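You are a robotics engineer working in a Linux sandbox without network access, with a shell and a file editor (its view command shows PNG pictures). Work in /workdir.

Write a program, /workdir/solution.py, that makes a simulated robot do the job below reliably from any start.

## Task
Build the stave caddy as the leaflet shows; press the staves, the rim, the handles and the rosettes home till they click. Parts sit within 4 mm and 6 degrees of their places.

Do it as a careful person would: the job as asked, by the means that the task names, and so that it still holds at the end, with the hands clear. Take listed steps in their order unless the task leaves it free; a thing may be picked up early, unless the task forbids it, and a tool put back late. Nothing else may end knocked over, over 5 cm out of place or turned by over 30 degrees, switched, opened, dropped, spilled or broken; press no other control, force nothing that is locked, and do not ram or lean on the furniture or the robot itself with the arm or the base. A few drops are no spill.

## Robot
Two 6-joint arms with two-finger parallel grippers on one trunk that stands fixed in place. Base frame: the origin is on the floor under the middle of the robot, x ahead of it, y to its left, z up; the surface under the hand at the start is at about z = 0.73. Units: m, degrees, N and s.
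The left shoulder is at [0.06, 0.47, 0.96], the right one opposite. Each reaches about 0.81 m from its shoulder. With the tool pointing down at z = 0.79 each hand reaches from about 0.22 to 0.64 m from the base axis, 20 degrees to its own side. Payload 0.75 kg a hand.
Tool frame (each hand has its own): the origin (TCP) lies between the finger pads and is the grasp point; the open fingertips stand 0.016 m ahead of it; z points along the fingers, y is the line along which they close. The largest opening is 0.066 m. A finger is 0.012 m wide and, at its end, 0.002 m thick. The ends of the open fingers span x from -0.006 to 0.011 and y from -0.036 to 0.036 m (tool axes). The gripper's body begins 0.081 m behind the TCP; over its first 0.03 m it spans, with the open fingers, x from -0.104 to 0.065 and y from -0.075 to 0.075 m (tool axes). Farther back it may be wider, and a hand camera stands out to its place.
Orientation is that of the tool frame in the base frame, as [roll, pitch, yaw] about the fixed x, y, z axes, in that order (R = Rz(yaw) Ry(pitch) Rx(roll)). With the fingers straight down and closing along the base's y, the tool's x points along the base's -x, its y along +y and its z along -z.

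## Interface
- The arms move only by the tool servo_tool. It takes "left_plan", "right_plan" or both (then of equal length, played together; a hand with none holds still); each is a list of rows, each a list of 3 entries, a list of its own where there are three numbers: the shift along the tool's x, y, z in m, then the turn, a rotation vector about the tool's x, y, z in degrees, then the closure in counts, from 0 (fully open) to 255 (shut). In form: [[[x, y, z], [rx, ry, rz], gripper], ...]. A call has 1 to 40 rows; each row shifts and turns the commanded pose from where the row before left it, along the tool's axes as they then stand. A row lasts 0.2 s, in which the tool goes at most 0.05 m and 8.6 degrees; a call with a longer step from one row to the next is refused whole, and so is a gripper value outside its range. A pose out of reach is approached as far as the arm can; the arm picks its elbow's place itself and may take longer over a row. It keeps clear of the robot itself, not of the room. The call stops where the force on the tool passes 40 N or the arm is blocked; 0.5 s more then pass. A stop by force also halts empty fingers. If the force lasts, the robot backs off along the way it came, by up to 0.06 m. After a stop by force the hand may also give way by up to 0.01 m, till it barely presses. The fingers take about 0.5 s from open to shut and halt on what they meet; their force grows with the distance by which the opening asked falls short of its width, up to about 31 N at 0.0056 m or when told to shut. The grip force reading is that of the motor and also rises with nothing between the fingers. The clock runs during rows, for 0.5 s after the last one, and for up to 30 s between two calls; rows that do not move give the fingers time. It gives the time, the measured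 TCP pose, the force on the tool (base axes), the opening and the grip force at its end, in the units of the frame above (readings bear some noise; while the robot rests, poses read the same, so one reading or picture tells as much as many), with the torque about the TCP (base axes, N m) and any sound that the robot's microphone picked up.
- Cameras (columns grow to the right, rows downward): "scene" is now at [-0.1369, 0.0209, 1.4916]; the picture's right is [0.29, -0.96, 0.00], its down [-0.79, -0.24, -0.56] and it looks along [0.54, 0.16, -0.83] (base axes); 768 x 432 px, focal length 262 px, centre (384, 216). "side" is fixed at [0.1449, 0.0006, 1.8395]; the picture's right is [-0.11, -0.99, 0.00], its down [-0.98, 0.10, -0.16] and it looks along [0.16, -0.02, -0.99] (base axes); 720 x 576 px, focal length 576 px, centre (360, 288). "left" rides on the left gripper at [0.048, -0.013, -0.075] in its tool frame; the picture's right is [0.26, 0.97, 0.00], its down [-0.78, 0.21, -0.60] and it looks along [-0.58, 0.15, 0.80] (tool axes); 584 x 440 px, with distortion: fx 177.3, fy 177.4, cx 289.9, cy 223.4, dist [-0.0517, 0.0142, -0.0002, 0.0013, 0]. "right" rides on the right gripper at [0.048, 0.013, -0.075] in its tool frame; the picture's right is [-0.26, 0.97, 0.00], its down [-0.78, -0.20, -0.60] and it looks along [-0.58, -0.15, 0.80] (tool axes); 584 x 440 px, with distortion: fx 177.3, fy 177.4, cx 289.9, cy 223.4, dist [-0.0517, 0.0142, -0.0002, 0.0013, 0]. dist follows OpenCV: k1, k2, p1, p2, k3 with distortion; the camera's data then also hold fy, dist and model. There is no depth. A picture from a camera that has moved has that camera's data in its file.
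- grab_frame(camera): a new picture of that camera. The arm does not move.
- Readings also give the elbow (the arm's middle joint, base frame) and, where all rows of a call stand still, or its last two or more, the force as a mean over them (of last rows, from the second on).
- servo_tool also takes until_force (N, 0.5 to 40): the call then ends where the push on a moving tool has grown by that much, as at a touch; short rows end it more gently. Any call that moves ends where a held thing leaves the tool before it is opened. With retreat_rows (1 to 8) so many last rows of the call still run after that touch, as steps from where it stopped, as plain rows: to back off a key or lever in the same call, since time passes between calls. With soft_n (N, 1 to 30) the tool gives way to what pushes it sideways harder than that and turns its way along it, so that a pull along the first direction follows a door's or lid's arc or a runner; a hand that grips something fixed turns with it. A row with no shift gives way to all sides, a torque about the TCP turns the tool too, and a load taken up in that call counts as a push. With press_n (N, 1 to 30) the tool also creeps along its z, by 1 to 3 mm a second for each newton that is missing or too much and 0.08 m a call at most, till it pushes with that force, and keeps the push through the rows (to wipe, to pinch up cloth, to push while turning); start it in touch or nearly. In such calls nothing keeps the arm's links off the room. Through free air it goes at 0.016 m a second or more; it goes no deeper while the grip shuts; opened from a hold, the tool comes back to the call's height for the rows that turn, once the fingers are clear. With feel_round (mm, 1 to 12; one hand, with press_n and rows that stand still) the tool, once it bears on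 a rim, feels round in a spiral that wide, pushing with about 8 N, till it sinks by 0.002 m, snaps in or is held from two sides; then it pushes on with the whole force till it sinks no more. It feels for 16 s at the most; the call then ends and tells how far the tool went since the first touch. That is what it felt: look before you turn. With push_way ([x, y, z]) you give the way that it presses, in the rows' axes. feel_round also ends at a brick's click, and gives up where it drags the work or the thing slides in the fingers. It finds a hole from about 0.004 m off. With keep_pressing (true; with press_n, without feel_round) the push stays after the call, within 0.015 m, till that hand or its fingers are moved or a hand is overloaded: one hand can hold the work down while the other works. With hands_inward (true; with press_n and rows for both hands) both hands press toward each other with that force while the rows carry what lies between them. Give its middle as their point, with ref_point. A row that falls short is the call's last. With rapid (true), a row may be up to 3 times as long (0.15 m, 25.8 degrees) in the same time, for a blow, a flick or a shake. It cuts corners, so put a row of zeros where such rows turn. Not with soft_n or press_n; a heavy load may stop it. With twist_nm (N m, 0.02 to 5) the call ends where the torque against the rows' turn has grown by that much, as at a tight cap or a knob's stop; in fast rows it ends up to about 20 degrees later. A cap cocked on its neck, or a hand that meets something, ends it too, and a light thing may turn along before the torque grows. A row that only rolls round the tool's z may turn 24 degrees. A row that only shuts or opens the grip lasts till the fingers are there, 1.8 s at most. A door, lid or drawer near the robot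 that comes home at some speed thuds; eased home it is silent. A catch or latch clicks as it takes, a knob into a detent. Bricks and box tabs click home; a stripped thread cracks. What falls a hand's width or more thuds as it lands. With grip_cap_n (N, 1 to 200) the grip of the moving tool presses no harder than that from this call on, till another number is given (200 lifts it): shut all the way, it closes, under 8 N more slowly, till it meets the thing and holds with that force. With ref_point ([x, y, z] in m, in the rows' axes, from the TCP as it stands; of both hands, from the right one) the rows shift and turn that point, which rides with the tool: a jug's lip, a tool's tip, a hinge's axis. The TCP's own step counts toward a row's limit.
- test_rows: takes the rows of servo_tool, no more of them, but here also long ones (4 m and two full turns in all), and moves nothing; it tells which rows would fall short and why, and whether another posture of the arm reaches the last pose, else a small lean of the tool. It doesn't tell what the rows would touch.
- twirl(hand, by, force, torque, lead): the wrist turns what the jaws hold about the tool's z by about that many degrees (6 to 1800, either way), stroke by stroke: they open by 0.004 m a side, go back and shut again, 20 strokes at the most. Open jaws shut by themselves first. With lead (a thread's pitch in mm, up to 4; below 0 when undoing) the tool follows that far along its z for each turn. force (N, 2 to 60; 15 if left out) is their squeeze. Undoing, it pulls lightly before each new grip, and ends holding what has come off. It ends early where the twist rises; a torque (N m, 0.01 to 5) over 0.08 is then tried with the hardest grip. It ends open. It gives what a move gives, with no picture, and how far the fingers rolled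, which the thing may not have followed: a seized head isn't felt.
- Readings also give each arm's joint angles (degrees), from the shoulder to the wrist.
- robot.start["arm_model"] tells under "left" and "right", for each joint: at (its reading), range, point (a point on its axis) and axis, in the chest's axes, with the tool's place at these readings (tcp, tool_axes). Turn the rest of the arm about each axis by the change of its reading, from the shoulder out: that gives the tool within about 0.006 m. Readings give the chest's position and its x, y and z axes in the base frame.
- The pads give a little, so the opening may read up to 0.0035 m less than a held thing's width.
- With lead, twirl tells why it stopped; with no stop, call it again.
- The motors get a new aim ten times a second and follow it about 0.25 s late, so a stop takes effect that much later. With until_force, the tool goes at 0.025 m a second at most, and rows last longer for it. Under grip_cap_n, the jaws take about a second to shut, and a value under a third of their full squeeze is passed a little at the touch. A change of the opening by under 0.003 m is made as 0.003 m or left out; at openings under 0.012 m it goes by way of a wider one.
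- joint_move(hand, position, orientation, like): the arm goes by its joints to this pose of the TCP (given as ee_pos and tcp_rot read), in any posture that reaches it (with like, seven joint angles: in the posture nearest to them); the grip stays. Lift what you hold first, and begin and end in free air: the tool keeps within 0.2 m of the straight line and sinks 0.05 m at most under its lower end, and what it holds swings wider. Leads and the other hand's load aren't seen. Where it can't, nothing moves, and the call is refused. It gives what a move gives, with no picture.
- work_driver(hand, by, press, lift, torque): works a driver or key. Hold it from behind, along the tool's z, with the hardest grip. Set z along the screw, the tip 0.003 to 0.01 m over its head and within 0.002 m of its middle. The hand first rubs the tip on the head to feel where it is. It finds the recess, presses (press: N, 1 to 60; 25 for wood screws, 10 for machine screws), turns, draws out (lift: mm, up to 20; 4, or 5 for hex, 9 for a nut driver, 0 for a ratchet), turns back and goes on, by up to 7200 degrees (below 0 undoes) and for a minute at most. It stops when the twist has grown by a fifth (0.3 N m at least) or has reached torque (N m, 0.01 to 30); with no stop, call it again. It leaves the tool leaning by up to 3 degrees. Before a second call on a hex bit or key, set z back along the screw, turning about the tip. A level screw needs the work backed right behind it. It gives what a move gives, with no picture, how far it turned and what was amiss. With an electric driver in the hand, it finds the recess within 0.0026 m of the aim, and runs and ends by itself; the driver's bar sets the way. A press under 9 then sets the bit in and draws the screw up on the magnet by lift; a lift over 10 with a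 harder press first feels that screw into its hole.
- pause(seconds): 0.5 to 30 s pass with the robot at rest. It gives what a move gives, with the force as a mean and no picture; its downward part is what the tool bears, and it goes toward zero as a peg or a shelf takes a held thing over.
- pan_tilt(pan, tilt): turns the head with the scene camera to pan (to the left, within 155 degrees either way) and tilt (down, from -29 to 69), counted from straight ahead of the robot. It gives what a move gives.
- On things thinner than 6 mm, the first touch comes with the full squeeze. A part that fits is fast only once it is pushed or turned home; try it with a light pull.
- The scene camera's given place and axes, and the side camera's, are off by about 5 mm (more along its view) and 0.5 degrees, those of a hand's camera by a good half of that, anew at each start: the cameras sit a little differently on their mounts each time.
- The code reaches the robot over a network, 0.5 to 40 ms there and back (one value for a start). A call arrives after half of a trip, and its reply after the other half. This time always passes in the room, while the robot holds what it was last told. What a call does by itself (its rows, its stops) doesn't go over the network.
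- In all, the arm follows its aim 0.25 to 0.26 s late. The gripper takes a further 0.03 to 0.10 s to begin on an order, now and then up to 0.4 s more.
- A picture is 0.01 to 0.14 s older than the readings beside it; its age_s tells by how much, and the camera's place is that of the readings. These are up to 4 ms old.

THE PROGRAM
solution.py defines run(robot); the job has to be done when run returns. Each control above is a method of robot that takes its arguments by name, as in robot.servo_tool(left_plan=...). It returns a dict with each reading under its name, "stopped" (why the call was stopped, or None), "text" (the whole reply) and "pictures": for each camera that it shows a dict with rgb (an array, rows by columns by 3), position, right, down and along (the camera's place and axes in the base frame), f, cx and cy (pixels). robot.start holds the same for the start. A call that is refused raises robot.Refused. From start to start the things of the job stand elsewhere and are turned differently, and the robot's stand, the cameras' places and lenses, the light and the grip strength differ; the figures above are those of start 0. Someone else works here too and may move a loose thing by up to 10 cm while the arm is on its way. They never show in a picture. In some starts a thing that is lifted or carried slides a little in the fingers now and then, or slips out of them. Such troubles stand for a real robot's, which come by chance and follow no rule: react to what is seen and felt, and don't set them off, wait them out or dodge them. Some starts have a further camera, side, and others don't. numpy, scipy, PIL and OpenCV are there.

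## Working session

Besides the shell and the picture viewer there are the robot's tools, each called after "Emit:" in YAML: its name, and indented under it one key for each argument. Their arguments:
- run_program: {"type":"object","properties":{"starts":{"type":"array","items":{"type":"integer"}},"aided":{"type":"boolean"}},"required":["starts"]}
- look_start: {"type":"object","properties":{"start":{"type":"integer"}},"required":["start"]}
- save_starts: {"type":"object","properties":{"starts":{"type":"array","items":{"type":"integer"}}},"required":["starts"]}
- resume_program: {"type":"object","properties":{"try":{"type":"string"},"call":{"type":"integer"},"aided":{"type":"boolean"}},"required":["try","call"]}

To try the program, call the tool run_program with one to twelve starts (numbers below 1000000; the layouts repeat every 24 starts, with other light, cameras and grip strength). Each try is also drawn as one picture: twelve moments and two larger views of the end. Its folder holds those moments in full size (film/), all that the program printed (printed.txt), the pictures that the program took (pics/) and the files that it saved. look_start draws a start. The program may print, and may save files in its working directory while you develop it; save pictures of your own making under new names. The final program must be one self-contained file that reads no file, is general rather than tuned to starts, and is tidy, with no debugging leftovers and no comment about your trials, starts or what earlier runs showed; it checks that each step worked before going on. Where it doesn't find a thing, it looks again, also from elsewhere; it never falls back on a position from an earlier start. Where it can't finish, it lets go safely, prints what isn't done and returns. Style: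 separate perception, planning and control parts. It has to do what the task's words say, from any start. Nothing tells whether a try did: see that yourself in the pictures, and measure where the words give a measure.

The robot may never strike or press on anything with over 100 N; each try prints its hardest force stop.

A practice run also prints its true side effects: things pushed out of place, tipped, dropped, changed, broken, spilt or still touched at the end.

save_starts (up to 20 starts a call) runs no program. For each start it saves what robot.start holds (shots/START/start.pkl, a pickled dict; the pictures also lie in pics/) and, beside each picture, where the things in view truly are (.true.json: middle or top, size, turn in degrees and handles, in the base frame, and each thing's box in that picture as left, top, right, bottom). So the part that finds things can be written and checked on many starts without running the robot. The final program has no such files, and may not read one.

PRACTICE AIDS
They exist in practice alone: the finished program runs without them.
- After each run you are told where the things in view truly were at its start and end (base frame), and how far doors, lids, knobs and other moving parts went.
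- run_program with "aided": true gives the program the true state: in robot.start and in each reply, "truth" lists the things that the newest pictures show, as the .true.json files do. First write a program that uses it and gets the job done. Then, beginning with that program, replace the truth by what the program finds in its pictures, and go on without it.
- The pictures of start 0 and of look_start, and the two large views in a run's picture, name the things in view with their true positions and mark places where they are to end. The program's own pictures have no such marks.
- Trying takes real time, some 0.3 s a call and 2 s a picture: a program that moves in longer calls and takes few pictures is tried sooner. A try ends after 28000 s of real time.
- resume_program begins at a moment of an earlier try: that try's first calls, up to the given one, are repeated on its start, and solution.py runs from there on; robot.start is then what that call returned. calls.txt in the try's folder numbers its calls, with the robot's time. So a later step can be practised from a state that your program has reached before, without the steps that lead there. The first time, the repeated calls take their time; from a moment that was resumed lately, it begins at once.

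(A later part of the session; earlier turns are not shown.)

```bash
cd /workdir/dev; cat src/80_steps.py
```

```text
# ======================================================================================
# The job: its steps
# ======================================================================================

TCP = np.zeros(3)
TRIES = 10
BAND_PLAY, BAND_PINCH = 0.5 * MM, 0.5 * MM
TRIAL_SHIFTS = [(-0.4, 0), (-0.4, 0), (-1.9, 0), (1.1, 0), (-0.4, 1.5), (-0.4, -1.5)]


class Job(Scout):
    @property
    def clicks(self):
        return self.left.clicks + self.right.clicks

    @property
    def clicked(self):
        """Whether a click has been heard since the present part was taken."""
        return self.clicks > self.earlier_clicks

    def persist(self, arm, take, put, sits):
        """Takes a part and puts it in its place, again and again until it sits there."""
        self.misses, self.offered, self.earlier_clicks = 0, False, self.clicks
        for self.tries in range(TRIES):
            try:
                if not arm.holds:
                    take(arm)
                    self.earlier_clicks = self.clicks
                put(arm)
            except Trouble:
                self.back_off(arm)
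            if not arm.holds and sits(arm):
                return
        raise Trouble("it does not come to sit right")

    def back_off(self, arm):
        """Takes the hand straight up, with empty fingers a little apart; starts anew if it is stopped."""
        for _ in range(3):
            with contextlib.suppress(Trouble):
                arm.relax()
                if not arm.holds:
                    arm.grip(min(arm.width + 8 * MM, OPEN))
                arm.rise(max(self.crossing(arm) - arm.target[2, 3], 0), stride=0.02)
                return
        raise Trouble("the %s hand does not come clear" % arm.name)

    def push_home(self, arm, tool, point, depth, opening):
        """Pushes the load into its holes, from a pose at their mouths, and lets go once it has sunk by depth.

        It is not pressed where the hand has landed wide; after each miss it is aimed a little differently.
        """
        mouth, self.offered = apply(tool, point), True
        ahead, aside = TRIAL_SHIFTS[self.misses % len(TRIAL_SHIFTS)]
        aim = shifted(tool, spin(2, bearing(mouth - arm.chain.shoulder)) @ (ahead, aside, 0) * MM)
        for _ in range(4):
            arm.settle(shifted(aim, 4.5 * MM * UP), point, within=MM, tries=3)
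            before = arm.at(point) - apply(aim, point)  # dev
            arm.move(shifted(aim, -3 * MM * UP), stride=0.003, free=False)
            miss = arm.at(point) - apply(aim, point)
            note("land", before / MM, miss / MM)
            if miss[2] < -0.7 * MM or np.linalg.norm(miss[:2]) < 1.4 * MM:
                break
            arm.move(shifted(aim, 8 * MM * UP), stride=0.004, free=False)
        for followed, deeper in ((1.5 * MM, 1.2 * depth), (0.8 * depth, 2.2 * depth)):
            if not self.clicked and arm.at(point)[2] < mouth[2] - followed:
                arm.move(shifted(aim, -deeper * UP), stride=0.003, free=False)
        if not self.clicked:
            arm.press(aim, point, 16, mouth[2] - 0.018, mouth[2] - depth)
        note("try", ahead, aside, before / MM, miss / MM, (arm.at(point) - mouth) / MM, arm.force)
        if not self.clicked and arm.at(point)[2] > mouth[2] - depth:
            self.misses += 1
            arm.move(shifted(aim, 0.012 * UP), stride=0.004, free=False)
            if not self.rimmed or self.spot_caddy(arm.past_load(arm.look())):
                raise Trouble("it has missed its hole")
            # The caddy has come along, so the pin is in its hole after all.
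            note("STUCK")
            arm.move(shifted(aim, -2 * MM * UP), stride=0.003, free=False)
        arm.grip(opening)

    def tap_home(self, arm, point, place, blocks, give):
        """Sets the shut fingertips on a point, draws it over its place and presses; returns whether it bore them."""
        tool, tip = tapping_pose(arm.chain, point, blocks)
        arm.travel(shifted(tool, 6 * MM * UP), max(tool[2, 3] + 0.02, arm.target[2, 3]), 0)
        arm.settle(shifted(tool, 4 * MM * UP), tip, within=MM)
        arm.move(shifted(tool, -3 * MM * UP), stride=0.003, free=False)
        arm.bear(tool, tip, 5)
        if not self.clicked:
            arm.press(shifted(tool, place - point), tip, 31, point[2] - give)
        bore = arm.at(tip)[2] > point[2] - give
        arm.rise(0.025)
        return bore

    # The base

    def centre_base(self):
        """Hauls the base to where both arms reach it well."""
        points, room = sight_room([view for _, view in self.table_views], self.places["base"])
        spot, far, self.clearing = work_spot(points, room, self.places["base"])
        note("spot", spot[:2, 3], far[:2, 3])
        arm = self.right
        for _ in range(8):
            self.seek_caddy(arm)
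            base = self.places["base"]
            turn = wrap(yaw_of(spot) - yaw_of(base), 180)
            way, detour = (np.linalg.norm((end - base)[:2, 3]) for end in (spot, far))
            note("base", base[:2, 3], yaw_of(base))
            if way < 0.015 and abs(turn) < 18:
                break
            end, way = (far, detour) if abs(turn) > 20 + way / 0.0015 and way < detour else (spot, way)
            end = flat_pose(*end[:3, 3], yaw_of(base) + np.sign(turn) * min(abs(turn), 10 + way / 0.0015))
            other = self.left if arm is self.right else self.right
            if plan_haul(other.chain, base, end)[0] > plan_haul(arm.chain, base, end)[0] + 0.1:
                self.park(arm)
                arm = other
                continue
            with contextlib.suppress(Trouble):
                self.haul(arm, base, end)
            arm.relax()
            arm.rise(0.04)
            arm.closure = 0
        self.park(self.left)

    def haul(self, arm, start, end):
        _, grip, width = plan_haul(arm.chain, start, end)
        note("haul", arm.name, width, _, tilt_of(grip))
        corner = lowest_corner(30)
        arm.travel(shifted(start @ grip, 6 * MM * UP), 0.85, width)
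        arm.settle(shifted(start @ grip, 6 * MM * UP), corner, within=1.2 * MM)
        arm.move(shifted(start @ grip, -3 * MM * UP), stride=0.004, free=False)
        arm.bear(start @ grip, corner, 8)
        depth = arm.at(corner)[2]
        note("depth", (depth - BASE_TOP) / MM)
        if depth < BASE_TOP - 0.011:
            raise Trouble("the fingertips have missed the base")
        distance, angle = gap(start, end)
        count = int(max(distance / 0.018, angle / 8)) + 1
        for share in np.r_[np.arange(1, count + 1) / count, 1]:
            arm.bear(blend(start, end, share) @ grip, corner, 8)
            self.places["base"] = levelled(arm.tool @ inverse(grip), BASE_TOP)
            if arm.at(corner)[2] > depth + 3.5 * MM:
                raise Trouble("the fingertips have come out of the holes")

    # The pad

    def lay_pad(self):
        self.seek_caddy(self.right)
        self.pad_drift = np.zeros(3)
        self.persist(self.right, self.take_pad, self.put_pad, self.pad_sits)

    def take_pad(self, arm):
        pad = self.seek_pad()
        blocks = self.tray_blocks() + [Block(self.places["rim"], BASE_HALF, self.places["rim"][2, 3])]
        easy, grip, pad, _ = best_transfer(arm.chain, pad_grips(), OPEN, (either_way(pad), blocks, 0.06),
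                                           (either_way(self.places["base"]), [], 0.06))
        note("pad grip", pad[:3, 3] / MM, easy, 180 - tilt_of(grip), grip[:3, 3] / MM)
        if easy < 0 and ease(arm.chain, pad @ grip, OPEN, blocks, 0.06) < 0.2 and self.tries < TRIES / 2:
            self.places["pad"] = roomier_place(arm.chain, pad, blocks)
            self.slide_pad(arm, pad, self.places["pad"], blocks)
            raise Trouble("the pad had no room for the hand")
        arm.travel(shifted(pad @ grip, 0.045 * UP), SAFE_HEIGHT, OPEN)
        pads = find_pads(arm.look(), pad[:2, 3], 0.08, pad[2, 3], ANY_LEVEL)
        if not pads or gap(turned_like(pads[0], pad), pad)[0] > 0.015:
            raise Trouble("the pad is no longer where it was")
        pad = turned_like(pads[0], pad)
        arm.move(shifted(pad @ grip, 0.018 * UP))
        arm.settle(shifted(pad @ grip, 0.018 * UP))
        arm.move(pad @ grip, stride=0.008)
        held = inverse(pad) @ arm.tool
        arm.grip(0.052)
        note("pad width", arm.width, (held - grip)[:3, 3] / MM)
        if not arm.holds:
            raise Trouble("the pad is not in the fingers")
        arm.load, arm.load_bodies = inverse(shifted(grip, (held - grip)[:3, 3] * [1, 0, 1])), [PAD_BODY]
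        arm.taken_at = pad @ grip
        arm.rise(0.02)

    def slide_pad(self, arm, pad, end, blocks):
        """Sets both fingertips on the pad and slides it to another pose."""
        grip, width, lean = plan_slide(arm.chain, pad, end, blocks)
        note("slide", (end - pad)[:3, 3] / MM, wrap(yaw_of(end) - yaw_of(pad)), lean, width, yaw_of(pad @ grip), clearance(pad @ grip, width, blocks))
        arm.travel(shifted(pad @ grip, 0.11 * UP), self.floor, width)
        arm.move(shifted(pad @ grip, 8 * MM * UP), stride=0.02)
        arm.move(shifted(pad @ grip, -2 * MM * UP), stride=0.003, free=False)
        for share in np.linspace(0, 1, 6):
            arm.bear(blend(pad, end, share) @ grip, lowest_corner(lean), 6)
        self.back_off(arm)

    def put_pad(self, arm):
        self.seek_caddy(arm)
        base = shifted(self.places["base"], -self.pad_drift)
        tool = easiest(arm.chain, [place @ inverse(arm.load) for place in either_way(base)], arm.width)
        arm.travel(shifted(tool, 5 * MM * UP), BASE_TOP + 0.06)
        arm.settle(shifted(tool, 5 * MM * UP))
        arm.move(shifted(tool, -0.5 * MM * UP), stride=0.003, free=False)
        arm.grip(OPEN)
        arm.rise(0.03)

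    def pad_sits(self, arm):
        """Whether the pad lies in the middle of the base; a small miss is allowed for in the next try."""
        pad, base = self.sight_laid_pad(arm), self.places["base"]
        if pad is None:
            return False
        self.places["pad"] = pad
        distance, angle = gap(pad, base)
        if distance < 5 * MM:
            self.pad_drift += 0.6 * (pad - base)[:3, 3]
        return max(distance / MM, angle) < 2 + 0.25 * self.tries

    def mind_pad(self, arm):
        """Slides the pad back to the middle of the base if it has been jogged."""
        for _ in range(4):
            pad, base = self.sight_laid_pad(arm), self.places["base"]
            if pad is None:
                continue
            distance, angle = gap(pad, base)
            if distance < 3 * MM and angle < 4.5:
                return
            end = pose(blend(pad, base, 1.4)[:3, 3], blend(pad, base, 2 * (angle > 4))[:3, :3])
            with contextlib.suppress(Trouble):
                self.slide_pad(arm, pad, end, self.stave_blocks())
        if pad is None:
            raise Trouble("the pad is no longer on the base")

    # The staves

    def set_staves(self):
        for self.slot in np.flatnonzero(self.racked):
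            self.hole = self.free_holes()[-1]
            self.persist(self.right, self.take_stave, self.put_stave, self.stave_sits)
            self.racked[self.slot] = False
            self.mind_pad(self.right)
            checkpoint(self, "stave")

    def free_holes(self):
        """The base's empty holes, beginning with the one nearest to the right shoulder."""
        distances = np.linalg.norm(apply(self.places["base"], STAVE_HOLES) - self.right.chain.shoulder, axis=1)
        return [hole for hole in distances.argsort() if not self.standing[hole]]

    def stave_top(self):
        return apply(self.places["base"], STAVE_HOLES[self.hole] + (STAVE_TOP - BASE_TOP) * UP)

    def take_stave(self, arm):
        """Takes the next stave from the rack, to which it may yet slip back, or from where it has fallen."""
        if not self.racked[self.slot]:
            return self.gather_stave(arm)
        foot = apply(self.places["rack"], RACK_PLACES[self.slot])
        _, (pick, _) = stave_grip(arm.chain, [(foot + STAVE_LENGTH * UP, 0.026, self.tray_blocks(without=self.slot), 0.11),
                                              (self.stave_top(), 0.02, self.stave_blocks(), 0.11)])
        note("stave", self.slot, "hole", self.hole, 180 - tilt_of(pick))
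        arm.travel(shifted(pick, 0.035 * UP), self.floor, 0.04)
        view = arm.look()
        rack, backing, _ = fit_rack(view, self.places["rack"], self.racked)
        seen = apply(rack, RACK_PLACES[self.slot])
        note("racked", (seen - foot) / MM, backing, _[self.slot])
        if backing < 0.35:
            self.seek_rack()
            raise Trouble("the stave rack is no longer where it was")
        self.places["rack"], self.racked[self.slot] = rack, False
        if self.tries:
            _, top, backing = sight_loose_stave([view], seen)
            note("leans?", (top - seen) / MM, backing)
            if backing > 0.5:
                seen = top - STAVE_LENGTH * UP
            elif fit_rack(view, rack, self.racked)[2][self.slot] > 0.88:
                return self.gather_stave(arm)
        self.close_on(arm, self.reach_for(arm, pose(seen), shifted(pick, -foot), 0.026, 0.012 * UP), [STAVE_BODY])
        self.racked[self.slot] = True
        if arm.width < 6 * MM and self.tries < 2:
            arm.grip(0.026)
            raise Trouble("the stave is at the fingers' edge")
        arm.rise(0.025)

    def gather_stave(self, arm):
        """Takes a fallen stave by its top; one on the base, or one that is hard to get at, is laid down elsewhere instead."""
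        stave = self.seek_stave()
        on_base = Block(self.places["base"], BASE_HALF, 1).distance(apply(stave, STAVE_AXIS)).min() < 0
        if not on_base:
            self.mind_pad(arm)
        self.hole = self.free_holes()[0]
        foot, blocks = self.stave_top() - STAVE_LENGTH * UP, self.low_blocks() + [surroundings(stave)]
        ends = [flat_pose(*foot, bearing(foot - arm.chain.shoulder) + turn) @ inverse(FROM_FOOT) for turn in range(-60, 61, 10)]
        easy, grip, stave, _ = best_transfer(arm.chain, end_grips(), 0.02, (either_way(stave), blocks + self.rack_berth(), 0.1),
                                             (ends, self.stave_blocks(), 0.11))
        note("gather", on_base, easy, 180 - tilt_of(grip), self.hole)
        if on_base or easy < 0.1 and ease(arm.chain, stave @ grip, 0.02, blocks + self.rack_berth(), 0.1) < 0.6:
            self.move_stave(stave, blocks)
            raise Trouble("the stave had to be laid elsewhere")
        self.pick_stave(arm, stave, grip)

    def move_stave(self, stave, blocks):
        """Lays a stave on the right tray or, if the left hand gets at it better, in the clearing behind the base."""
        plans = []
        for arm, spots, next_grips, rolls, price in ((self.right, self.spare_spots(), end_grips()[1:2], [0], 0),
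                                                     (self.left, [self.clearing], cross_grips([0]), (0, -24, 24), 0.35)):
            beds = stave_beds(self.right.chain, spots, next_grips, self.low_blocks() + self.rack_berth())
            beds = [bed @ pose(abs(roll) / 12 * MM * UP, spin(0, roll)) for bed in beds for roll in rolls]
            easy, grip, _, bed = best_transfer(arm.chain, cross_grips(), 0.018, ([stave], blocks, 0.1), (beds, self.low_blocks(), 0.06))
            note("move stave", arm.name, easy, grip[:3, 3] / MM, 180 - tilt_of(grip), bed[:3, 3] / MM, yaw_of(bed), tilt_of(bed))
            plans.append((min(easy, 0.5) - price, arm, grip, bed))
        merit, arm, grip, bed = max(plans, key=lambda plan: plan[0])
        if merit < -0.5:
            self.mistaken.append(stave)
            raise Trouble("the stave lies out of the hands' reach")
        if arm is self.left:
            self.park(self.right)
        try:
            self.pick_stave(arm, stave, grip)
            self.set_down(arm, bed @ FROM_FOOT @ inverse(arm.load))
            self.places["stave"] = bed
        finally:
            self.back_off(arm)
            self.park(self.left)

    def pick_stave(self, arm, stave, grip):
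        """Takes a lying stave. If the fingers shut over it, it may lie against an edge, and is scraped towards the base."""
        self.places["stave"] = stave
        arm.travel(shifted(stave @ grip, 0.025 * UP), self.floor, 0.04)
        seen, likeness = fit_lying_stave([self.past_upright(arm.look())], stave, [0], range(-8, 9, 2))
        note("lying again", apply(inverse(stave), seen[:3, 3]) / MM, gap(seen, stave)[1], likeness)
        if likeness < 0.1:
            self.mistaken.append(stave)
            raise Trouble("the stave is no longer where it was")
        self.reach_for(arm, seen, grip, 0.018, 0.012 * UP)
        arm.move(shifted(seen @ grip, -7 * MM * UP), stride=0.003, free=False)
        arm.load, arm.load_bodies = inverse(arm.tool) @ seen @ FROM_FOOT, [STAVE_BODY]
        arm.grip(0)
        note("picked", arm.width, (arm.tool - seen @ grip)[:3, 3] / MM, arm.force)
        if not arm.holds:
            tool = arm.tool
            inward = tool[:3, 1] * np.sign(tool[:3, 1] @ (self.places["base"] - tool)[:3, 3])
            for way in (-7, 5, 14):
                arm.bear(shifted(tool, way * MM * inward), FINGERTIP * UP, 4)
            raise Trouble("the stave is not in the fingers")
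        if not 5.7 * MM < arm.width < 12 * MM:
            self.mistaken.append(stave)
            arm.grip(0.03)
            raise Trouble("that was no stave")
        arm.rise(0.04)

    def put_stave(self, arm):
        """Sights the stave and the base together, then pushes it in; a hand that leans far sees the base only from over the hole."""
        rotation = holding_pose(arm.chain, self.stave_top(), arm.load, self.stave_blocks())[:3, :3]
        leaning = rotation[2, 2] > -0.67

        def upright(foot):
            return grip_at(foot, turn_onto(rotation @ arm.load[:3, 2], UP) @ rotation, arm.load[:3, 3])

        def sight(view, close):
            stave, backing = sight_held_stave([view, close], arm.tool, arm.tool @ arm.load)
            if self.tries:
                # One that had slipped may have stood on top of the rack, and is then held lower down.
                other = sight_held_stave([view, close], arm.tool, arm.tool @ arm.load @ pose(RACK_HEIGHT * UP))
                stave, backing = other if other[1] > max(backing + 0.12, 0.6) else (stave, backing)
            note("held", apply(inverse(arm.tool), stave[:3, 3]) / MM - arm.load[:3, 3] / MM, tilt_of(stave), backing)
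            if backing < 0.35:
                raise Trouble("the stave is not to be seen in the fingers")
            arm.load = inverse(arm.tool) @ stave

        if leaning:
            view = self.seek_caddy(arm)
            arm.travel(upright(self.stave_top() + 0.016 * UP), self.crossing(arm))
            sight(view, arm.look())
            arm.move(upright(self.stave_top() + 0.016 * UP), upright(self.stave_top() - 0.072 * UP))
        else:
            arm.travel(upright(apply(self.places["base"], (0, 0, 0.1))), self.crossing(arm))
            view = arm.look()
            self.confirm_caddy(arm, arm.past_load(view))
            arm.travel(upright(apply(self.places["base"], (0, 0, 0.028))), arm.target[2, 3])
        close = arm.look()
        sight(view, close)
        if leaning:
            self.spot_caddy(arm.past_load(close))
        else:
            self.confirm_caddy(arm, arm.past_load(close))
        hole, foot = apply(self.places["base"], STAVE_HOLES[self.hole]), arm.load[:3, 3]
        arm.move(upright(hole + 0.028 * UP))
        arm.move(upright(hole + 0.004 * UP))
        self.push_home(arm, upright(hole), foot, 5.5 * MM, 0.02)
        arm.rise(0.035)

    def stave_sits(self, arm):
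        """Whether a stave stands in the hole; if none has clicked, the fingertips feel for it and press it home."""
        offered, self.offered, firm, absent = self.offered, False, 0, 0
        while offered and not self.clicked and firm < 2 and absent < 2:
            arm.closure = 0
            views = [self.seek_caddy(arm) for _ in range(2)]
            _, top, backing = sight_loose_stave(views, self.stave_top() - (STAVE_LENGTH - MM) * UP)
            note("in hole?", (top - self.stave_top()) / MM, backing)
            if self.tap_home(arm, top if backing > 0.3 else self.stave_top(), self.stave_top(), self.stave_blocks(), 6 * MM):
                firm += 1
            else:
                absent += 0.25 if backing > 0.5 else 1
            note("tapped", self.clicked, firm, absent)
        self.standing[self.hole] = offered and absent < 2
        return self.standing[self.hole]

    # The bands

    def slip_on_bands(self):
        self.park(self.right)
        while self.layers < len(BANDS):
            self.colour = BANDS[self.layers]
            self.persist(self.left, self.take_band, self.put_band, self.band_sits)
            self.layers += 1
            checkpoint(self, "band")
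        self.park(self.left)

    def band_places(self, depth):
        """The poses of a band whose underside is so far below the staves' tops."""
        return either_way(levelled(self.places["base"], STAVE_TOP - depth))

    def take_band(self, arm):
        ends = self.band_places(0.012), self.stave_blocks(), 0.05
        if self.caught is not None:
            return self.free_band(arm, *plan_hooking(arm.chain, self.caught, self.stave_blocks(), ends)[1:3])
        _, grip, band, _ = plan_hooking(arm.chain, self.seek_band(self.colour), self.band_blocks(), ends)
        note("band grip", band[:3, 3] / MM, tilt_of(band), 180 - tilt_of(grip), grip[:3, 3] / MM)
        arm.travel(shifted(band @ grip, 0.07 * UP), SAFE_HEIGHT, 0.04)
        seen, backing = fit_band([arm.look().shrunk(2)], band)
        note("band again", (seen - band)[:3, 3] / MM, backing)
        if backing < 0.4:
            raise Trouble("the band is no longer where it was")
        self.hook(arm, seen, grip)
        self.lift_clear(arm)

    def free_band(self, arm, grip, band):
        """Lifts off a band that has caught on the staves' tops."""
        note("free", band[2, :2], grip[:3, 3] / MM, 180 - tilt_of(grip), ease(arm.chain, band @ grip, 0.022, self.stave_blocks()))
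        arm.travel(shifted(band @ grip, 0.04 * band[:3, 2]), SAFE_HEIGHT, 0.022)
        self.hook(arm, band, grip)
        arm.rise(STAVE_TOP + 0.02 - apply(band, np.vstack(BAND_BODY))[:, 2].min(), stride=0.006)
        arm.taken_at = easiest(arm.chain, [place @ grip for place in either_way(self.places[self.colour])], 0.022)

    def hook(self, arm, band, grip):
        """A grip would squash a band. So the fingers leave its wall some play, and roll until it hangs in them."""
        self.reach_for(arm, shifted(band, 4 * MM * band[:3, 2]), grip, 0.022, 0.018 * band[:3, 2])
        arm.move(band @ grip, stride=0.003, free=False)
        arm.taken_at, miss = band @ grip, apply(inverse(band @ grip), arm.at(TCP))
        note("band reached", miss / MM)
        grip = grip @ pose(miss * [1, 0, 1])
        self.leave_play(arm)
        droop = np.degrees(np.arctan((arm.width - BAND_WALL) / (16 * MM)))
        arm.move(band @ about_wall(droop + 5) @ grip, stride=0.003, free=False)
        note("rolled", arm.width)
        if arm.width < BAND_WALL - BAND_PINCH:
            arm.grip(0.022)
            raise Trouble("the fingers pinch the band")
        arm.hooking, arm.load, arm.load_bodies = arm.closure, inverse(about_wall(droop) @ grip), BAND_BODY

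    def leave_play(self, arm):
        """Shuts the fingers on a band's wall, which they do only roughly, until they leave it the right play."""
        width = BAND_WALL + BAND_PLAY
        for attempt in range(9):
            arm.grip(width)
            note("band play", arm.width, width)
            excess = arm.width - BAND_WALL - BAND_PLAY
            if arm.holds:
                break
            if -0.6 * MM < excess < (0.35 + 0.1 * attempt) * MM:
                return
            width = BAND_WALL + BAND_PLAY - np.clip(0.3 * excess, -0.25 * MM, 0.25 * MM)
            arm.grip(0.014)
        arm.grip(0.022)
        raise Trouble("the fingers pinch the band")

    def reach_for(self, arm, part, grip, width, offset):
        """Comes to a part from this offset, with the fingers so far apart; returns the grip that it has got to."""
        tool = arm.taken_at = part @ grip
        arm.closure = closure_for(width)
        arm.move(shifted(tool, offset), stride=0.02)
        arm.settle(shifted(tool, offset), within=1.2 * MM, tries=3)
        arm.move(tool, stride=0.008)
        miss = apply(inverse(tool), arm.at(TCP))
        note("reached", miss / MM)
        if np.linalg.norm(miss) > 7 * MM:
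            raise Trouble("the fingers have met something")
        return grip @ pose(miss * [1, 0, 1])

    def close_on(self, arm, grip, bodies):
        """Shuts the fingers on a part that they have reached with this grip."""
        arm.load, arm.load_bodies = inverse(grip), bodies
        arm.grip(0)
        note("closed", arm.width)
        if not arm.holds:
            raise Trouble("it is not in the fingers")

    def set_down(self, arm, tool):
        """Lets go of the load at this pose of the tool."""
        above = shifted(tool, (max(PLATFORM_EDGE + 0.1 - tool[0, 3], 0), 0, 0.04))
        arm.travel(above, self.crossing(arm))
        arm.move(shifted(tool, 0.02 * UP), shifted(tool, MM * UP), stride=0.008, free=False)
        arm.grip(min(arm.width + 0.016, OPEN))
        arm.rise(0.04)

    def put_back(self, arm):
        self.set_down(arm, arm.taken_at)

    def lift_clear(self, arm):
        """Lifts the load off the tray and, where the robot's platform stands out over it, draws it forward."""
        arm.rise(0.03)
        nearest = apply(arm.tool @ arm.load, np.vstack(arm.load_bodies))[:, 0].min()
        if nearest < PLATFORM_EDGE + 0.015:
            arm.move(shifted(arm.target, (PLATFORM_EDGE + 0.02 - nearest, 0, 0)), stride=0.015)

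    def hover(self, arm, places, blocks=()):
        """Holds the load at the easiest of these poses and takes a picture."""
        tool = easiest(arm.chain, [place @ inverse(arm.load) for place in places], arm.width, blocks, 0.02)
        arm.travel(tool, max(tool[2, 3], self.crossing(arm)))
        return arm.look()

    def confirm_caddy(self, arm, view):
        if not self.spot_caddy(view):
            self.seek_caddy(arm)
            raise Trouble("the base is no longer where it was")

    def put_band(self, arm):
        """Hooks the band's far corner over the staves, draws it back until the near one clears them, and lowers it."""
        views, tools, taken, self.offered = [], [], arm.load, True
        near = np.sign(inverse(taken)[:3, 3]) * [1, 1, 0]

        def sight(view):
            views.append(view)
            tools.append(arm.tool)
            arm.load, contrast = sight_held_band(views, tools, taken)
            if contrast < 0.52 or arm.width < BAND_WALL - BAND_PINCH:
                self.set_down(arm, shifted(arm.taken_at, 0.022 * UP))
                raise Trouble("the band does not hang right in the fingers")
            self.confirm_caddy(arm, arm.past_load(view))

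        def held_at(drawn, up, tilt):
            band = turned_like(self.band_places(0)[0], arm.tool @ arm.load)
            turn = from_rotvec(tilt * np.cross(near, UP) * [1, 0.6, 0])
            return band @ pose((drawn * near + up * UP) * MM, turn) @ inverse(arm.load)

        sight(self.hover(arm, self.band_places(-0.035)))
        arm.move(held_at(-3, 18, 8))
        sight(arm.look())
        arm.settle(held_at(-3, 13, 8), arm.load[:3, 3], within=0.8 * MM)
        checkpoint(self, "low")
        for stage in [held_at(-3, 0, 8)], [held_at(-1, -1, 8)], [held_at(-1, -6, 4), held_at(-0.5, -13, 1)]:
            arm.move(*stage, stride=0.003, free=False)
            note("stage", apply(inverse(held_at(0, 0, 0) @ arm.load), apply(arm.tool, arm.load[:3, 3])) / MM * (near + UP))
            checkpoint(self, "low")
        arm.grip(0.03)
        arm.rise(0.05)

    def band_sits(self, arm):
        """Whether the band lies level round the staves; one that has caught on them is noted."""
        arm.closure, views = 0, []
        while self.offered and len(views) < 2:
            views.append(self.past_staves(self.seek_caddy(arm)))
            band = sight_placed_band(views, self.places["base"], self.layers)
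            sits = band is not None and tilt_of(band) < 4 and gap(band, levelled(self.places["base"], self.layer_height()))[0] < 9 * MM
            self.caught = None if sits else band
            if sits:
                return True
        return False
```

```bash
cd /workdir/dev; cat off.py; cat src/42_staves.py src/49_fallen.py; cat e31.py e30.py; ls ../runs | tail -30
```

```text
from lib import *
import pickle,json,glob,os,time
np.set_printoptions(suppress=True,linewidth=220,precision=2)
def rundir(r): return r if os.path.isdir(r) else sorted(glob.glob(f'/workdir/runs/{r}*'))[0]
import functools
@functools.lru_cache(64)
def rec(r):
    R=pickle.load(open(rundir(r)+'/rec.pkl','rb'))
    for h in ('left','right'):
        fs=sorted((f for f in glob.glob(f'{rundir(r)}/pics/*_{h}.png') if not os.path.basename(f).startswith('000')),key=lambda f:int(os.path.basename(f).split('_')[0]))
        vs=[d for d in R['views'] if d['hand']==h]
        for d,f in zip(vs[::-1],fs[::-1]): d['file']=f
    return R
LENS=dict(f=177.3,fy=177.4,cx=289.9,cy=223.4,dist=[-0.0517,0.0142,-0.0002,0.0013,0])
import geo
_p=geo.start(0)['pictures']['right']; LENS={k:_p[k] for k in LENS}
def chain_of(d):
    ch=Chain(d['hand']); ch.offsets=d['offsets']; ch.mount_error=d['mount']; return ch
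def load(r,d,ch=None):
    rgb=cv2.imread(d['file'])[...,::-1]
    ch=ch or chain_of(d)
    v=View(dict(LENS,rgb=rgb),ch.true_pose(d['joints'])@ch.mount(),d['joints'],d['width']); mask_fingers(v,ch.mount()); (d["width"]>0.06 and mask_platform(v)); v.n=d['n']; v.truth=d.get('truth'); v.chain=ch; v.hand=d['hand']
    return v
def getview(r,n,ch=None): return load(r,[d for d in rec(r)['views'] if d['n']==n][0],ch)
def bgr(v): return np.ascontiguousarray(np.clip(v.rgb if hasattr(v,'rgb') else v,0,255).astype(np.uint8)[...,::-1])
def draw(v,pts=(),scale=2,colour=(0,255,0),im=None,r=1):
    if im is None: im=cv2.resize(bgr(v),None,fx=scale,fy=scale,interpolation=cv2.INTER_CUBIC)
    for u in v.project(np.asarray(pts).reshape(-1,3)) if len(pts) else []:
        if np.abs(u).max()<2000: cv2.circle(im,tuple(int(round(c*16)) for c in (u+0.5)*scale-0.5),r*16,colour,-1,cv2.LINE_AA,4)
    return im
def ortho(v,frame,hx,hy,res=0.25e-3):
    xs=np.arange(-hx,hx,res)+res/2; ys=np.arange(-hy,hy,res)+res/2
    P=np.stack(np.broadcast_arrays(xs[None,:],-ys[:,None],0.),-1)
    u=v.project(apply(frame,P)).astype(np.float32)
    return cv2.remap(bgr(v),u,None,cv2.INTER_CUBIC)
from mont import mont
def things(name,truth): return [t for t in truth or [] if name in t['name']]
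import lib as _lib
class _U(pickle.Unpickler):
    def persistent_load(self,i): return None
    def find_class(self,m,n): return getattr(_lib,n) if hasattr(_lib,n) and isinstance(getattr(_lib,n),type) and not m.startswith(('numpy','scipy')) else super().find_class(m,n)
def ck(r,n): return _U(open(rundir(r)+'/ck_%d.pkl'%n,'rb')).load()


# ======================================================================================
# Perception: the parts
# ======================================================================================

RACKED = (TRAY + RACK_HEIGHT + 4 * MM, TRAY + STAVE_LENGTH - STAVE_TAPER)


def find_rack(views, middle):
    """The pose of the stave rack, by its two rows of staves, and how clearly each stave shows."""
    chart = Chart(middle, 0.24, 0.0, 1.6 * MM)
    layer = np.concatenate([standing_score(views, rows, *RACKED) for rows in np.array_split(chart.points, 6)])
    layer = cv2.dilate(layer.astype(np.float32), np.ones((3, 3)))

    def paint(x, y):
        return (np.hypot(x[..., None] - RACK_PLACES[:, 0], y[..., None] - RACK_PLACES[:, 1]) < 1.6 * MM).any(-1)

    def score(trials):
        return standing_score(views, laid_out(trials, RACK_PLACES), *RACKED).mean(1)

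    guesses = chart.matches(layer, paint, 0.11, np.arange(-45, 45.1, 1.5), 4, 0.006)
    best = max((climb(score, guess[:3], (MM, MM, 0.6), 4) for guess in guesses), key=lambda fit: fit[1])[0]
    rack = flat_pose(*best[:2], TRAY, best[2])
    return rack, standing_score(views, apply(rack, RACK_PLACES), *RACKED)


def stave_outline(eye, feet, tops, bare, with_foot=False):
    """Points and tangents of staves as seen from the eye: the sides, from the share bare of their
    length up, then the top face and, if wanted, the near half of the foot."""
    feet, tops = np.asarray(feet)[..., None, :], np.asarray(tops)[..., None, :]
    axis = unit(tops - feet)
    side = unit(np.cross(axis, tops - eye))
    front = np.cross(axis, side)
    centres = feet + np.linspace(bare, 0.95, 6)[:, None] * (tops - feet)
    points = [centres + STAVE_RADIUS * side, centres - STAVE_RADIUS * side]
    tangents = [np.broadcast_to(axis, centres.shape)] * 2
    arcs = [(tops, STAVE_END_RADIUS, np.arange(0, 360, 36))]
    if with_foot:
        arcs.append((feet + STAVE_TAPER * axis, STAVE_RADIUS, np.linspace(-50, 50, 8)))
    for centre, radius, angles in arcs:
        cos, sin = np.cos(np.radians(angles))[:, None], np.sin(np.radians(angles))[:, None]
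        points.append(centre + radius * (cos * front + sin * side))
        tangents.append(cos * side - sin * front)
    return np.concatenate(points, -2), np.concatenate(tangents, -2)


def fit_stave(views, ends, grid, spread, bare, with_foot=False):
    """The foot and the top of a stave whose ends(parameters) are nearly known, and the fit's support."""
    def outline(parameters, eye):
        return stave_outline(eye, *ends(parameters), bare, with_foot)

    trials = np.array(list(itertools.product(*grid)), float)
    scores = np.mean([edge_strength(view, *outline(trials, view.eye))[0].mean(1) for view in views], 0)
    scores -= 0.01 * (soften(trials / spread, 1) ** 2).sum(1)
    parameters, marks = fit_outline(views, outline, spread, trials[scores.argmax()], reaches=(2.0, 1.5))
    return *ends(parameters), support(marks)


def sight_loose_stave(views, foot):
    """Foot, top and support of a stave that stands in the hole with this foot, and may lean."""
    def ends(shift):
        lean = shift @ np.eye(3)[:2] * MM
        return foot + 0 * lean, foot + STAVE_LENGTH * unit(lean + STAVE_LENGTH * UP)

    return fit_stave(views, ends, [np.arange(-24, 24.1, 0.75)] * 2, (10, 10), 0.2)


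def sight_held_stave(views, tool, stave):
    """The pose of the stave in the fingers, which may have swung in them or slid, and its support."""
    foot, top = apply(stave, [(0, 0, 0), STAVE_LENGTH * UP])
    across = tool[:3, 1]
    along = unit(np.cross(across, UP))

    def ends(p):
        upper = top + p[..., 2:] @ np.array([along, across]) * MM
        lower = foot + p[..., :2] @ np.array([along, across]) * MM
        return upper + STAVE_LENGTH * unit(lower - upper), upper

    views = [view.riding_with(views[-1]) for view in views]
    grid = [np.arange(-26, 26.1, 1), np.arange(-4, 4.1, 1), np.arange(-9, 9.1, 1), [0]]
    foot, top, backing = fit_stave(views, ends, grid, (6, 1.5, 2, 0.5), 0.06, with_foot=True)
    return pose(foot, turn_onto(stave[:3, 2], top - foot) @ stave[:3, :3]), backing


def woodiness(view):
    """How much each pixel has the colour of a stave, from 0 to 1."""
    if "wood" not in view.cache:
        red, green, blue = np.moveaxis(np.log(view.rgb + 15), -1, 0)
        view.cache["wood"] = np.clip((red - blue - 0.25) / 0.2, 0, 1) * np.clip((2 * green - red - blue) / 0.08 + 0.8, 0, 1)
    return view.cache["wood"]


def lying_pose(middle, axis):
    across = unit(np.cross(UP, axis))
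    return pose(middle, np.column_stack([axis, across, np.cross(axis, across)]))


def lying_guesses(view, middle, half, count=5):
    """Poses at which the view may show a lying stave: two edges with wood between them, which do not run on."""
    chart, maps = Chart(middle, half, TRAY + 0.012, 1.5 * MM), []
    wood, yaws = chart.of(view, woodiness(view)), np.arange(0, 180, 4)

    def mean_along(layer, yaw, aside, near=0.0, far=0.042):
        line = chart.stencil(lambda x, y: (near <= abs(x)) * (abs(x) < far) * np.clip(1 - abs(y - aside) / chart.cell, 0, 1), 0.07, yaw)
        return cv2.filter2D(layer, -1, line / line.sum(), borderType=cv2.BORDER_CONSTANT)

    for yaw in yaws:
        edges = edge_strength(view, chart.points, heading(yaw))[0].astype(np.float32)
        sides, beyond = (np.array([mean_along(edges, yaw, side * STAVE_RADIUS, *span) for side in (-1, 1)])
                         for span in ((), (0.054, 0.068)))
        maps.append((0.7 * sides.min(0) + 0.3 * sides.mean(0) - 0.3 * np.maximum(beyond.min(0), 0)) * mean_along(wood, yaw, 0))
    best, which, found = np.max(maps, 0), np.argmax(maps, 0), []
    while len(found) < count and best.max() > 0.12:
        cell = np.unravel_index(best.argmax(), best.shape)
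        found.append(flat_pose(*chart.points[cell], yaws[which[cell]]))
        best[(np.abs(apply(inverse(found[-1]), chart.points)) < (0.05, 0.008, 1)).all(-1)] = 0
    return found


def stave_signs(view, middles, axes):
    """Signs, each from 0 to 1, that staves have these middles and axes, and the share of each stave that is in view."""
    middles, axes = middles[:, None], axes[:, None]
    centres = middles + np.r_[-53, -42:43:7, 53][:, None] * MM * axes
    sight, clear = middles - view.eye, view.shows(centres)
    side = unit(np.cross(axes, sight))
    core, left, right = (np.log(view.read(view.project(centres + aside * MM * side)) + 15) for aside in (0, -3.3, 3.3))
    steps, pairs = np.linalg.norm(np.diff(core, axis=1), axis=-1), clear[:, 1:] & clear[:, :-1]

    def mean(values, shown=clear[:, 1:-1]):
        return (values * shown).sum(-1) / np.maximum(shown.sum(-1), 1)

    sides = mean(*cord_edges(view, centres[:, 1:-1], axes, STAVE_RADIUS))
    out = np.array([[-1], [-1], [1], [1]]) * axes
    tips = middles + STAVE_LENGTH / 2 * out + 1.3 * MM * np.array([[-1], [1], [-1], [1]]) * side
    tips -= 2.5 * MM * np.cross(side, axes) * np.sign((out * sight).sum(-1, keepdims=True))
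    outline = 0.6 * sides.min(0) + 0.2 * sides.mean(0) + 0.2 * mean(*edge_strength(view, tips, side))
    wood = mean(view.read(view.project(centres[:, 1:-1]), woodiness(view)))
    rounded = mean(np.clip((core - (left + right) / 2).mean(-1)[:, 1:-1] / 0.12 + 0.3, 0, 1))
    even = mean(1 / (1 + (steps[:, 1:-1] / 0.15) ** 2), pairs[:, 1:-1])
    ending = np.where(pairs[:, [0, -1]], np.minimum(steps[:, [0, -1]] / 0.3, 1), 0.5).min(1)
    return outline, wood, rounded, even, ending, clear[:, 1:-1].mean(1)


def stave_likeness(views, middles, axes):
    """How much the views show staves with these middles and axes; about 0.4 for a real one."""
    signs = np.array([stave_signs(view, middles, axes) for view in views])
    shares = signs[:, -1:]
    outline, *others = (signs[:, :-1] * shares).sum(0) / np.maximum(shares.sum(0), 0.6 * len(views))
    return outline * np.prod(0.3 + 0.7 * np.array(others), 0)


def fit_lying_stave(views, guess, rises=range(-16, 41, 4), slides=range(-20, 21, 4)):
    """The pose of a lying or leaning stave, and its likeness, from a guess that suits the first view.

    Each end may be higher by one of the rises, and the whole may be farther along by one of the slides (mm).
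    """
    ends = apply(guess, np.outer((-1, 1), (0.045, 0, 0)))
    rays = (ends - views[0].eye) / (ends - views[0].eye)[:, 2:]
    trials = np.array(list(itertools.product(rises, rises, slides))) * MM
    tips = ends + trials[:, :2, None] * rays
    axes = unit(tips[:, 1] - tips[:, 0])
    middles = tips.mean(1) + trials[:, 2:] * axes
    best = stave_likeness(views, middles, axes).argmax()
    start = lying_pose(middles[best], axes[best])

    def staves(changes):
        return apply(start, changes[:, :3] * MM), unit(np.insert(changes[:, 3:], 0, 48, axis=1)) @ start[:3, :3].T

    change, likeness = climb(lambda changes: stave_likeness(views, *staves(changes)), np.zeros(5), (2.5, 1.5, 1.5, 1.5, 1.5), 4)
    return lying_pose(*np.squeeze(staves(change[None]))), likeness

DROP = [None]
_rows_to = Arm.rows_to
def rows_to(self, aim, eased):
    rows = _rows_to(self, aim, eased)
    if DROP[0] is not None and self.closure == 255:
        for row in rows:
            DROP[0] -= 1
            if DROP[0] < 0: row[2] = 190
        if DROP[0] < 0:
            log("DROPPING at", self.command[:3, 3]); DROP[0] = None; self.closure = 190
    return rows
Arm.rows_to = rows_to
_set = Job.set_staves
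def set_staves(self):
    rng = np.random.default_rng(int(abs(self.places["rack"][0, 3]) * 1e7)); done = set(); _put = Job.put_stave
    slots = [rng.integers(0, 3), rng.integers(3, 7), rng.integers(7, 10)]
    def put_stave(self, arm):
        if self.slot in slots and self.slot not in done:
            done.add(self.slot); DROP[0] = int(rng.integers(2, 20)); log("INJECT", self.slot, DROP[0])
        try: _put(self, arm)
        finally: DROP[0] = None
    Job.put_stave = put_stave
    _set(self); log("STAVES DONE"); raise Trouble("test over")
Job.set_staves = set_staves
_sits = Job.band_sits
def band_sits(self, arm):
    r = _sits(self, arm)
    on = [t for t in things("band") if np.linalg.norm(t["centre"][:2] - self.places["base"][:2, 3]) < 0.04]
    if (on or Spy.truth) and things("base"):
        good = len(on) == self.layers + 1 and all(t["tilt"] < 4 and np.linalg.norm(np.subtract(t["centre"], things("base")[0]["centre"])[:2]) < 0.004 for t in on) and max(t["centre"][2] for t in on) < self.layer_height(1)
        log("TRUTH", r, good, [(t["centre"], t["yaw"], t["tilt"]) for t in on[-1:]] if not good else "")
        if not good and len(on) > self.layers: checkpoint(self, "hung")
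    return r
Job.band_sits = band_sits
_ck = checkpoint
def checkpoint(job, tag):
    if tag != "low": _ck(job, tag)
_back = Job.back_off
def back_off(self, arm):
    _back(self, arm); checkpoint(self, "trouble")
Job.back_off = back_off
_lay = Job.lay_pad
def lay_pad(self): checkpoint(self, "centred"); _lay(self); checkpoint(self, "pad")
Job.lay_pad = lay_pad
_rim = Job.fit_on_rim
def fit_on_rim(self): _rim(self); checkpoint(self, "rim")
Job.fit_on_rim = fit_on_rim
def lying(): return [(t["centre"], t["yaw"], t["tilt"]) for t in things("stave") if t["centre"][2] < 0.78 or t["tilt"] > 5]
_seek = Job.seek_stave
def seek_stave(self):
    checkpoint(self, "seek")
    try: return _seek(self)
    finally:
        b = things("base"); log("TRUTH lying", lying(), "offset", b and self.places["base"][:2, 3] - b[0]["centre"][:2])
Job.seek_stave = seek_stave
run = guarded(run)
079_start126
079_start127
079_start128
079_start129
079_start130
079_start131
080_start132
080_start133
080_start134
080_start135
080_start136
080_start137
080_start138
080_start139
080_start140
080_start141
080_start142
080_start143
081_start144
081_start145
081_start146
081_start147
081_start148
081_start149
081_start150
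081_start151
081_start152
081_start153
081_start154
081_start155
```

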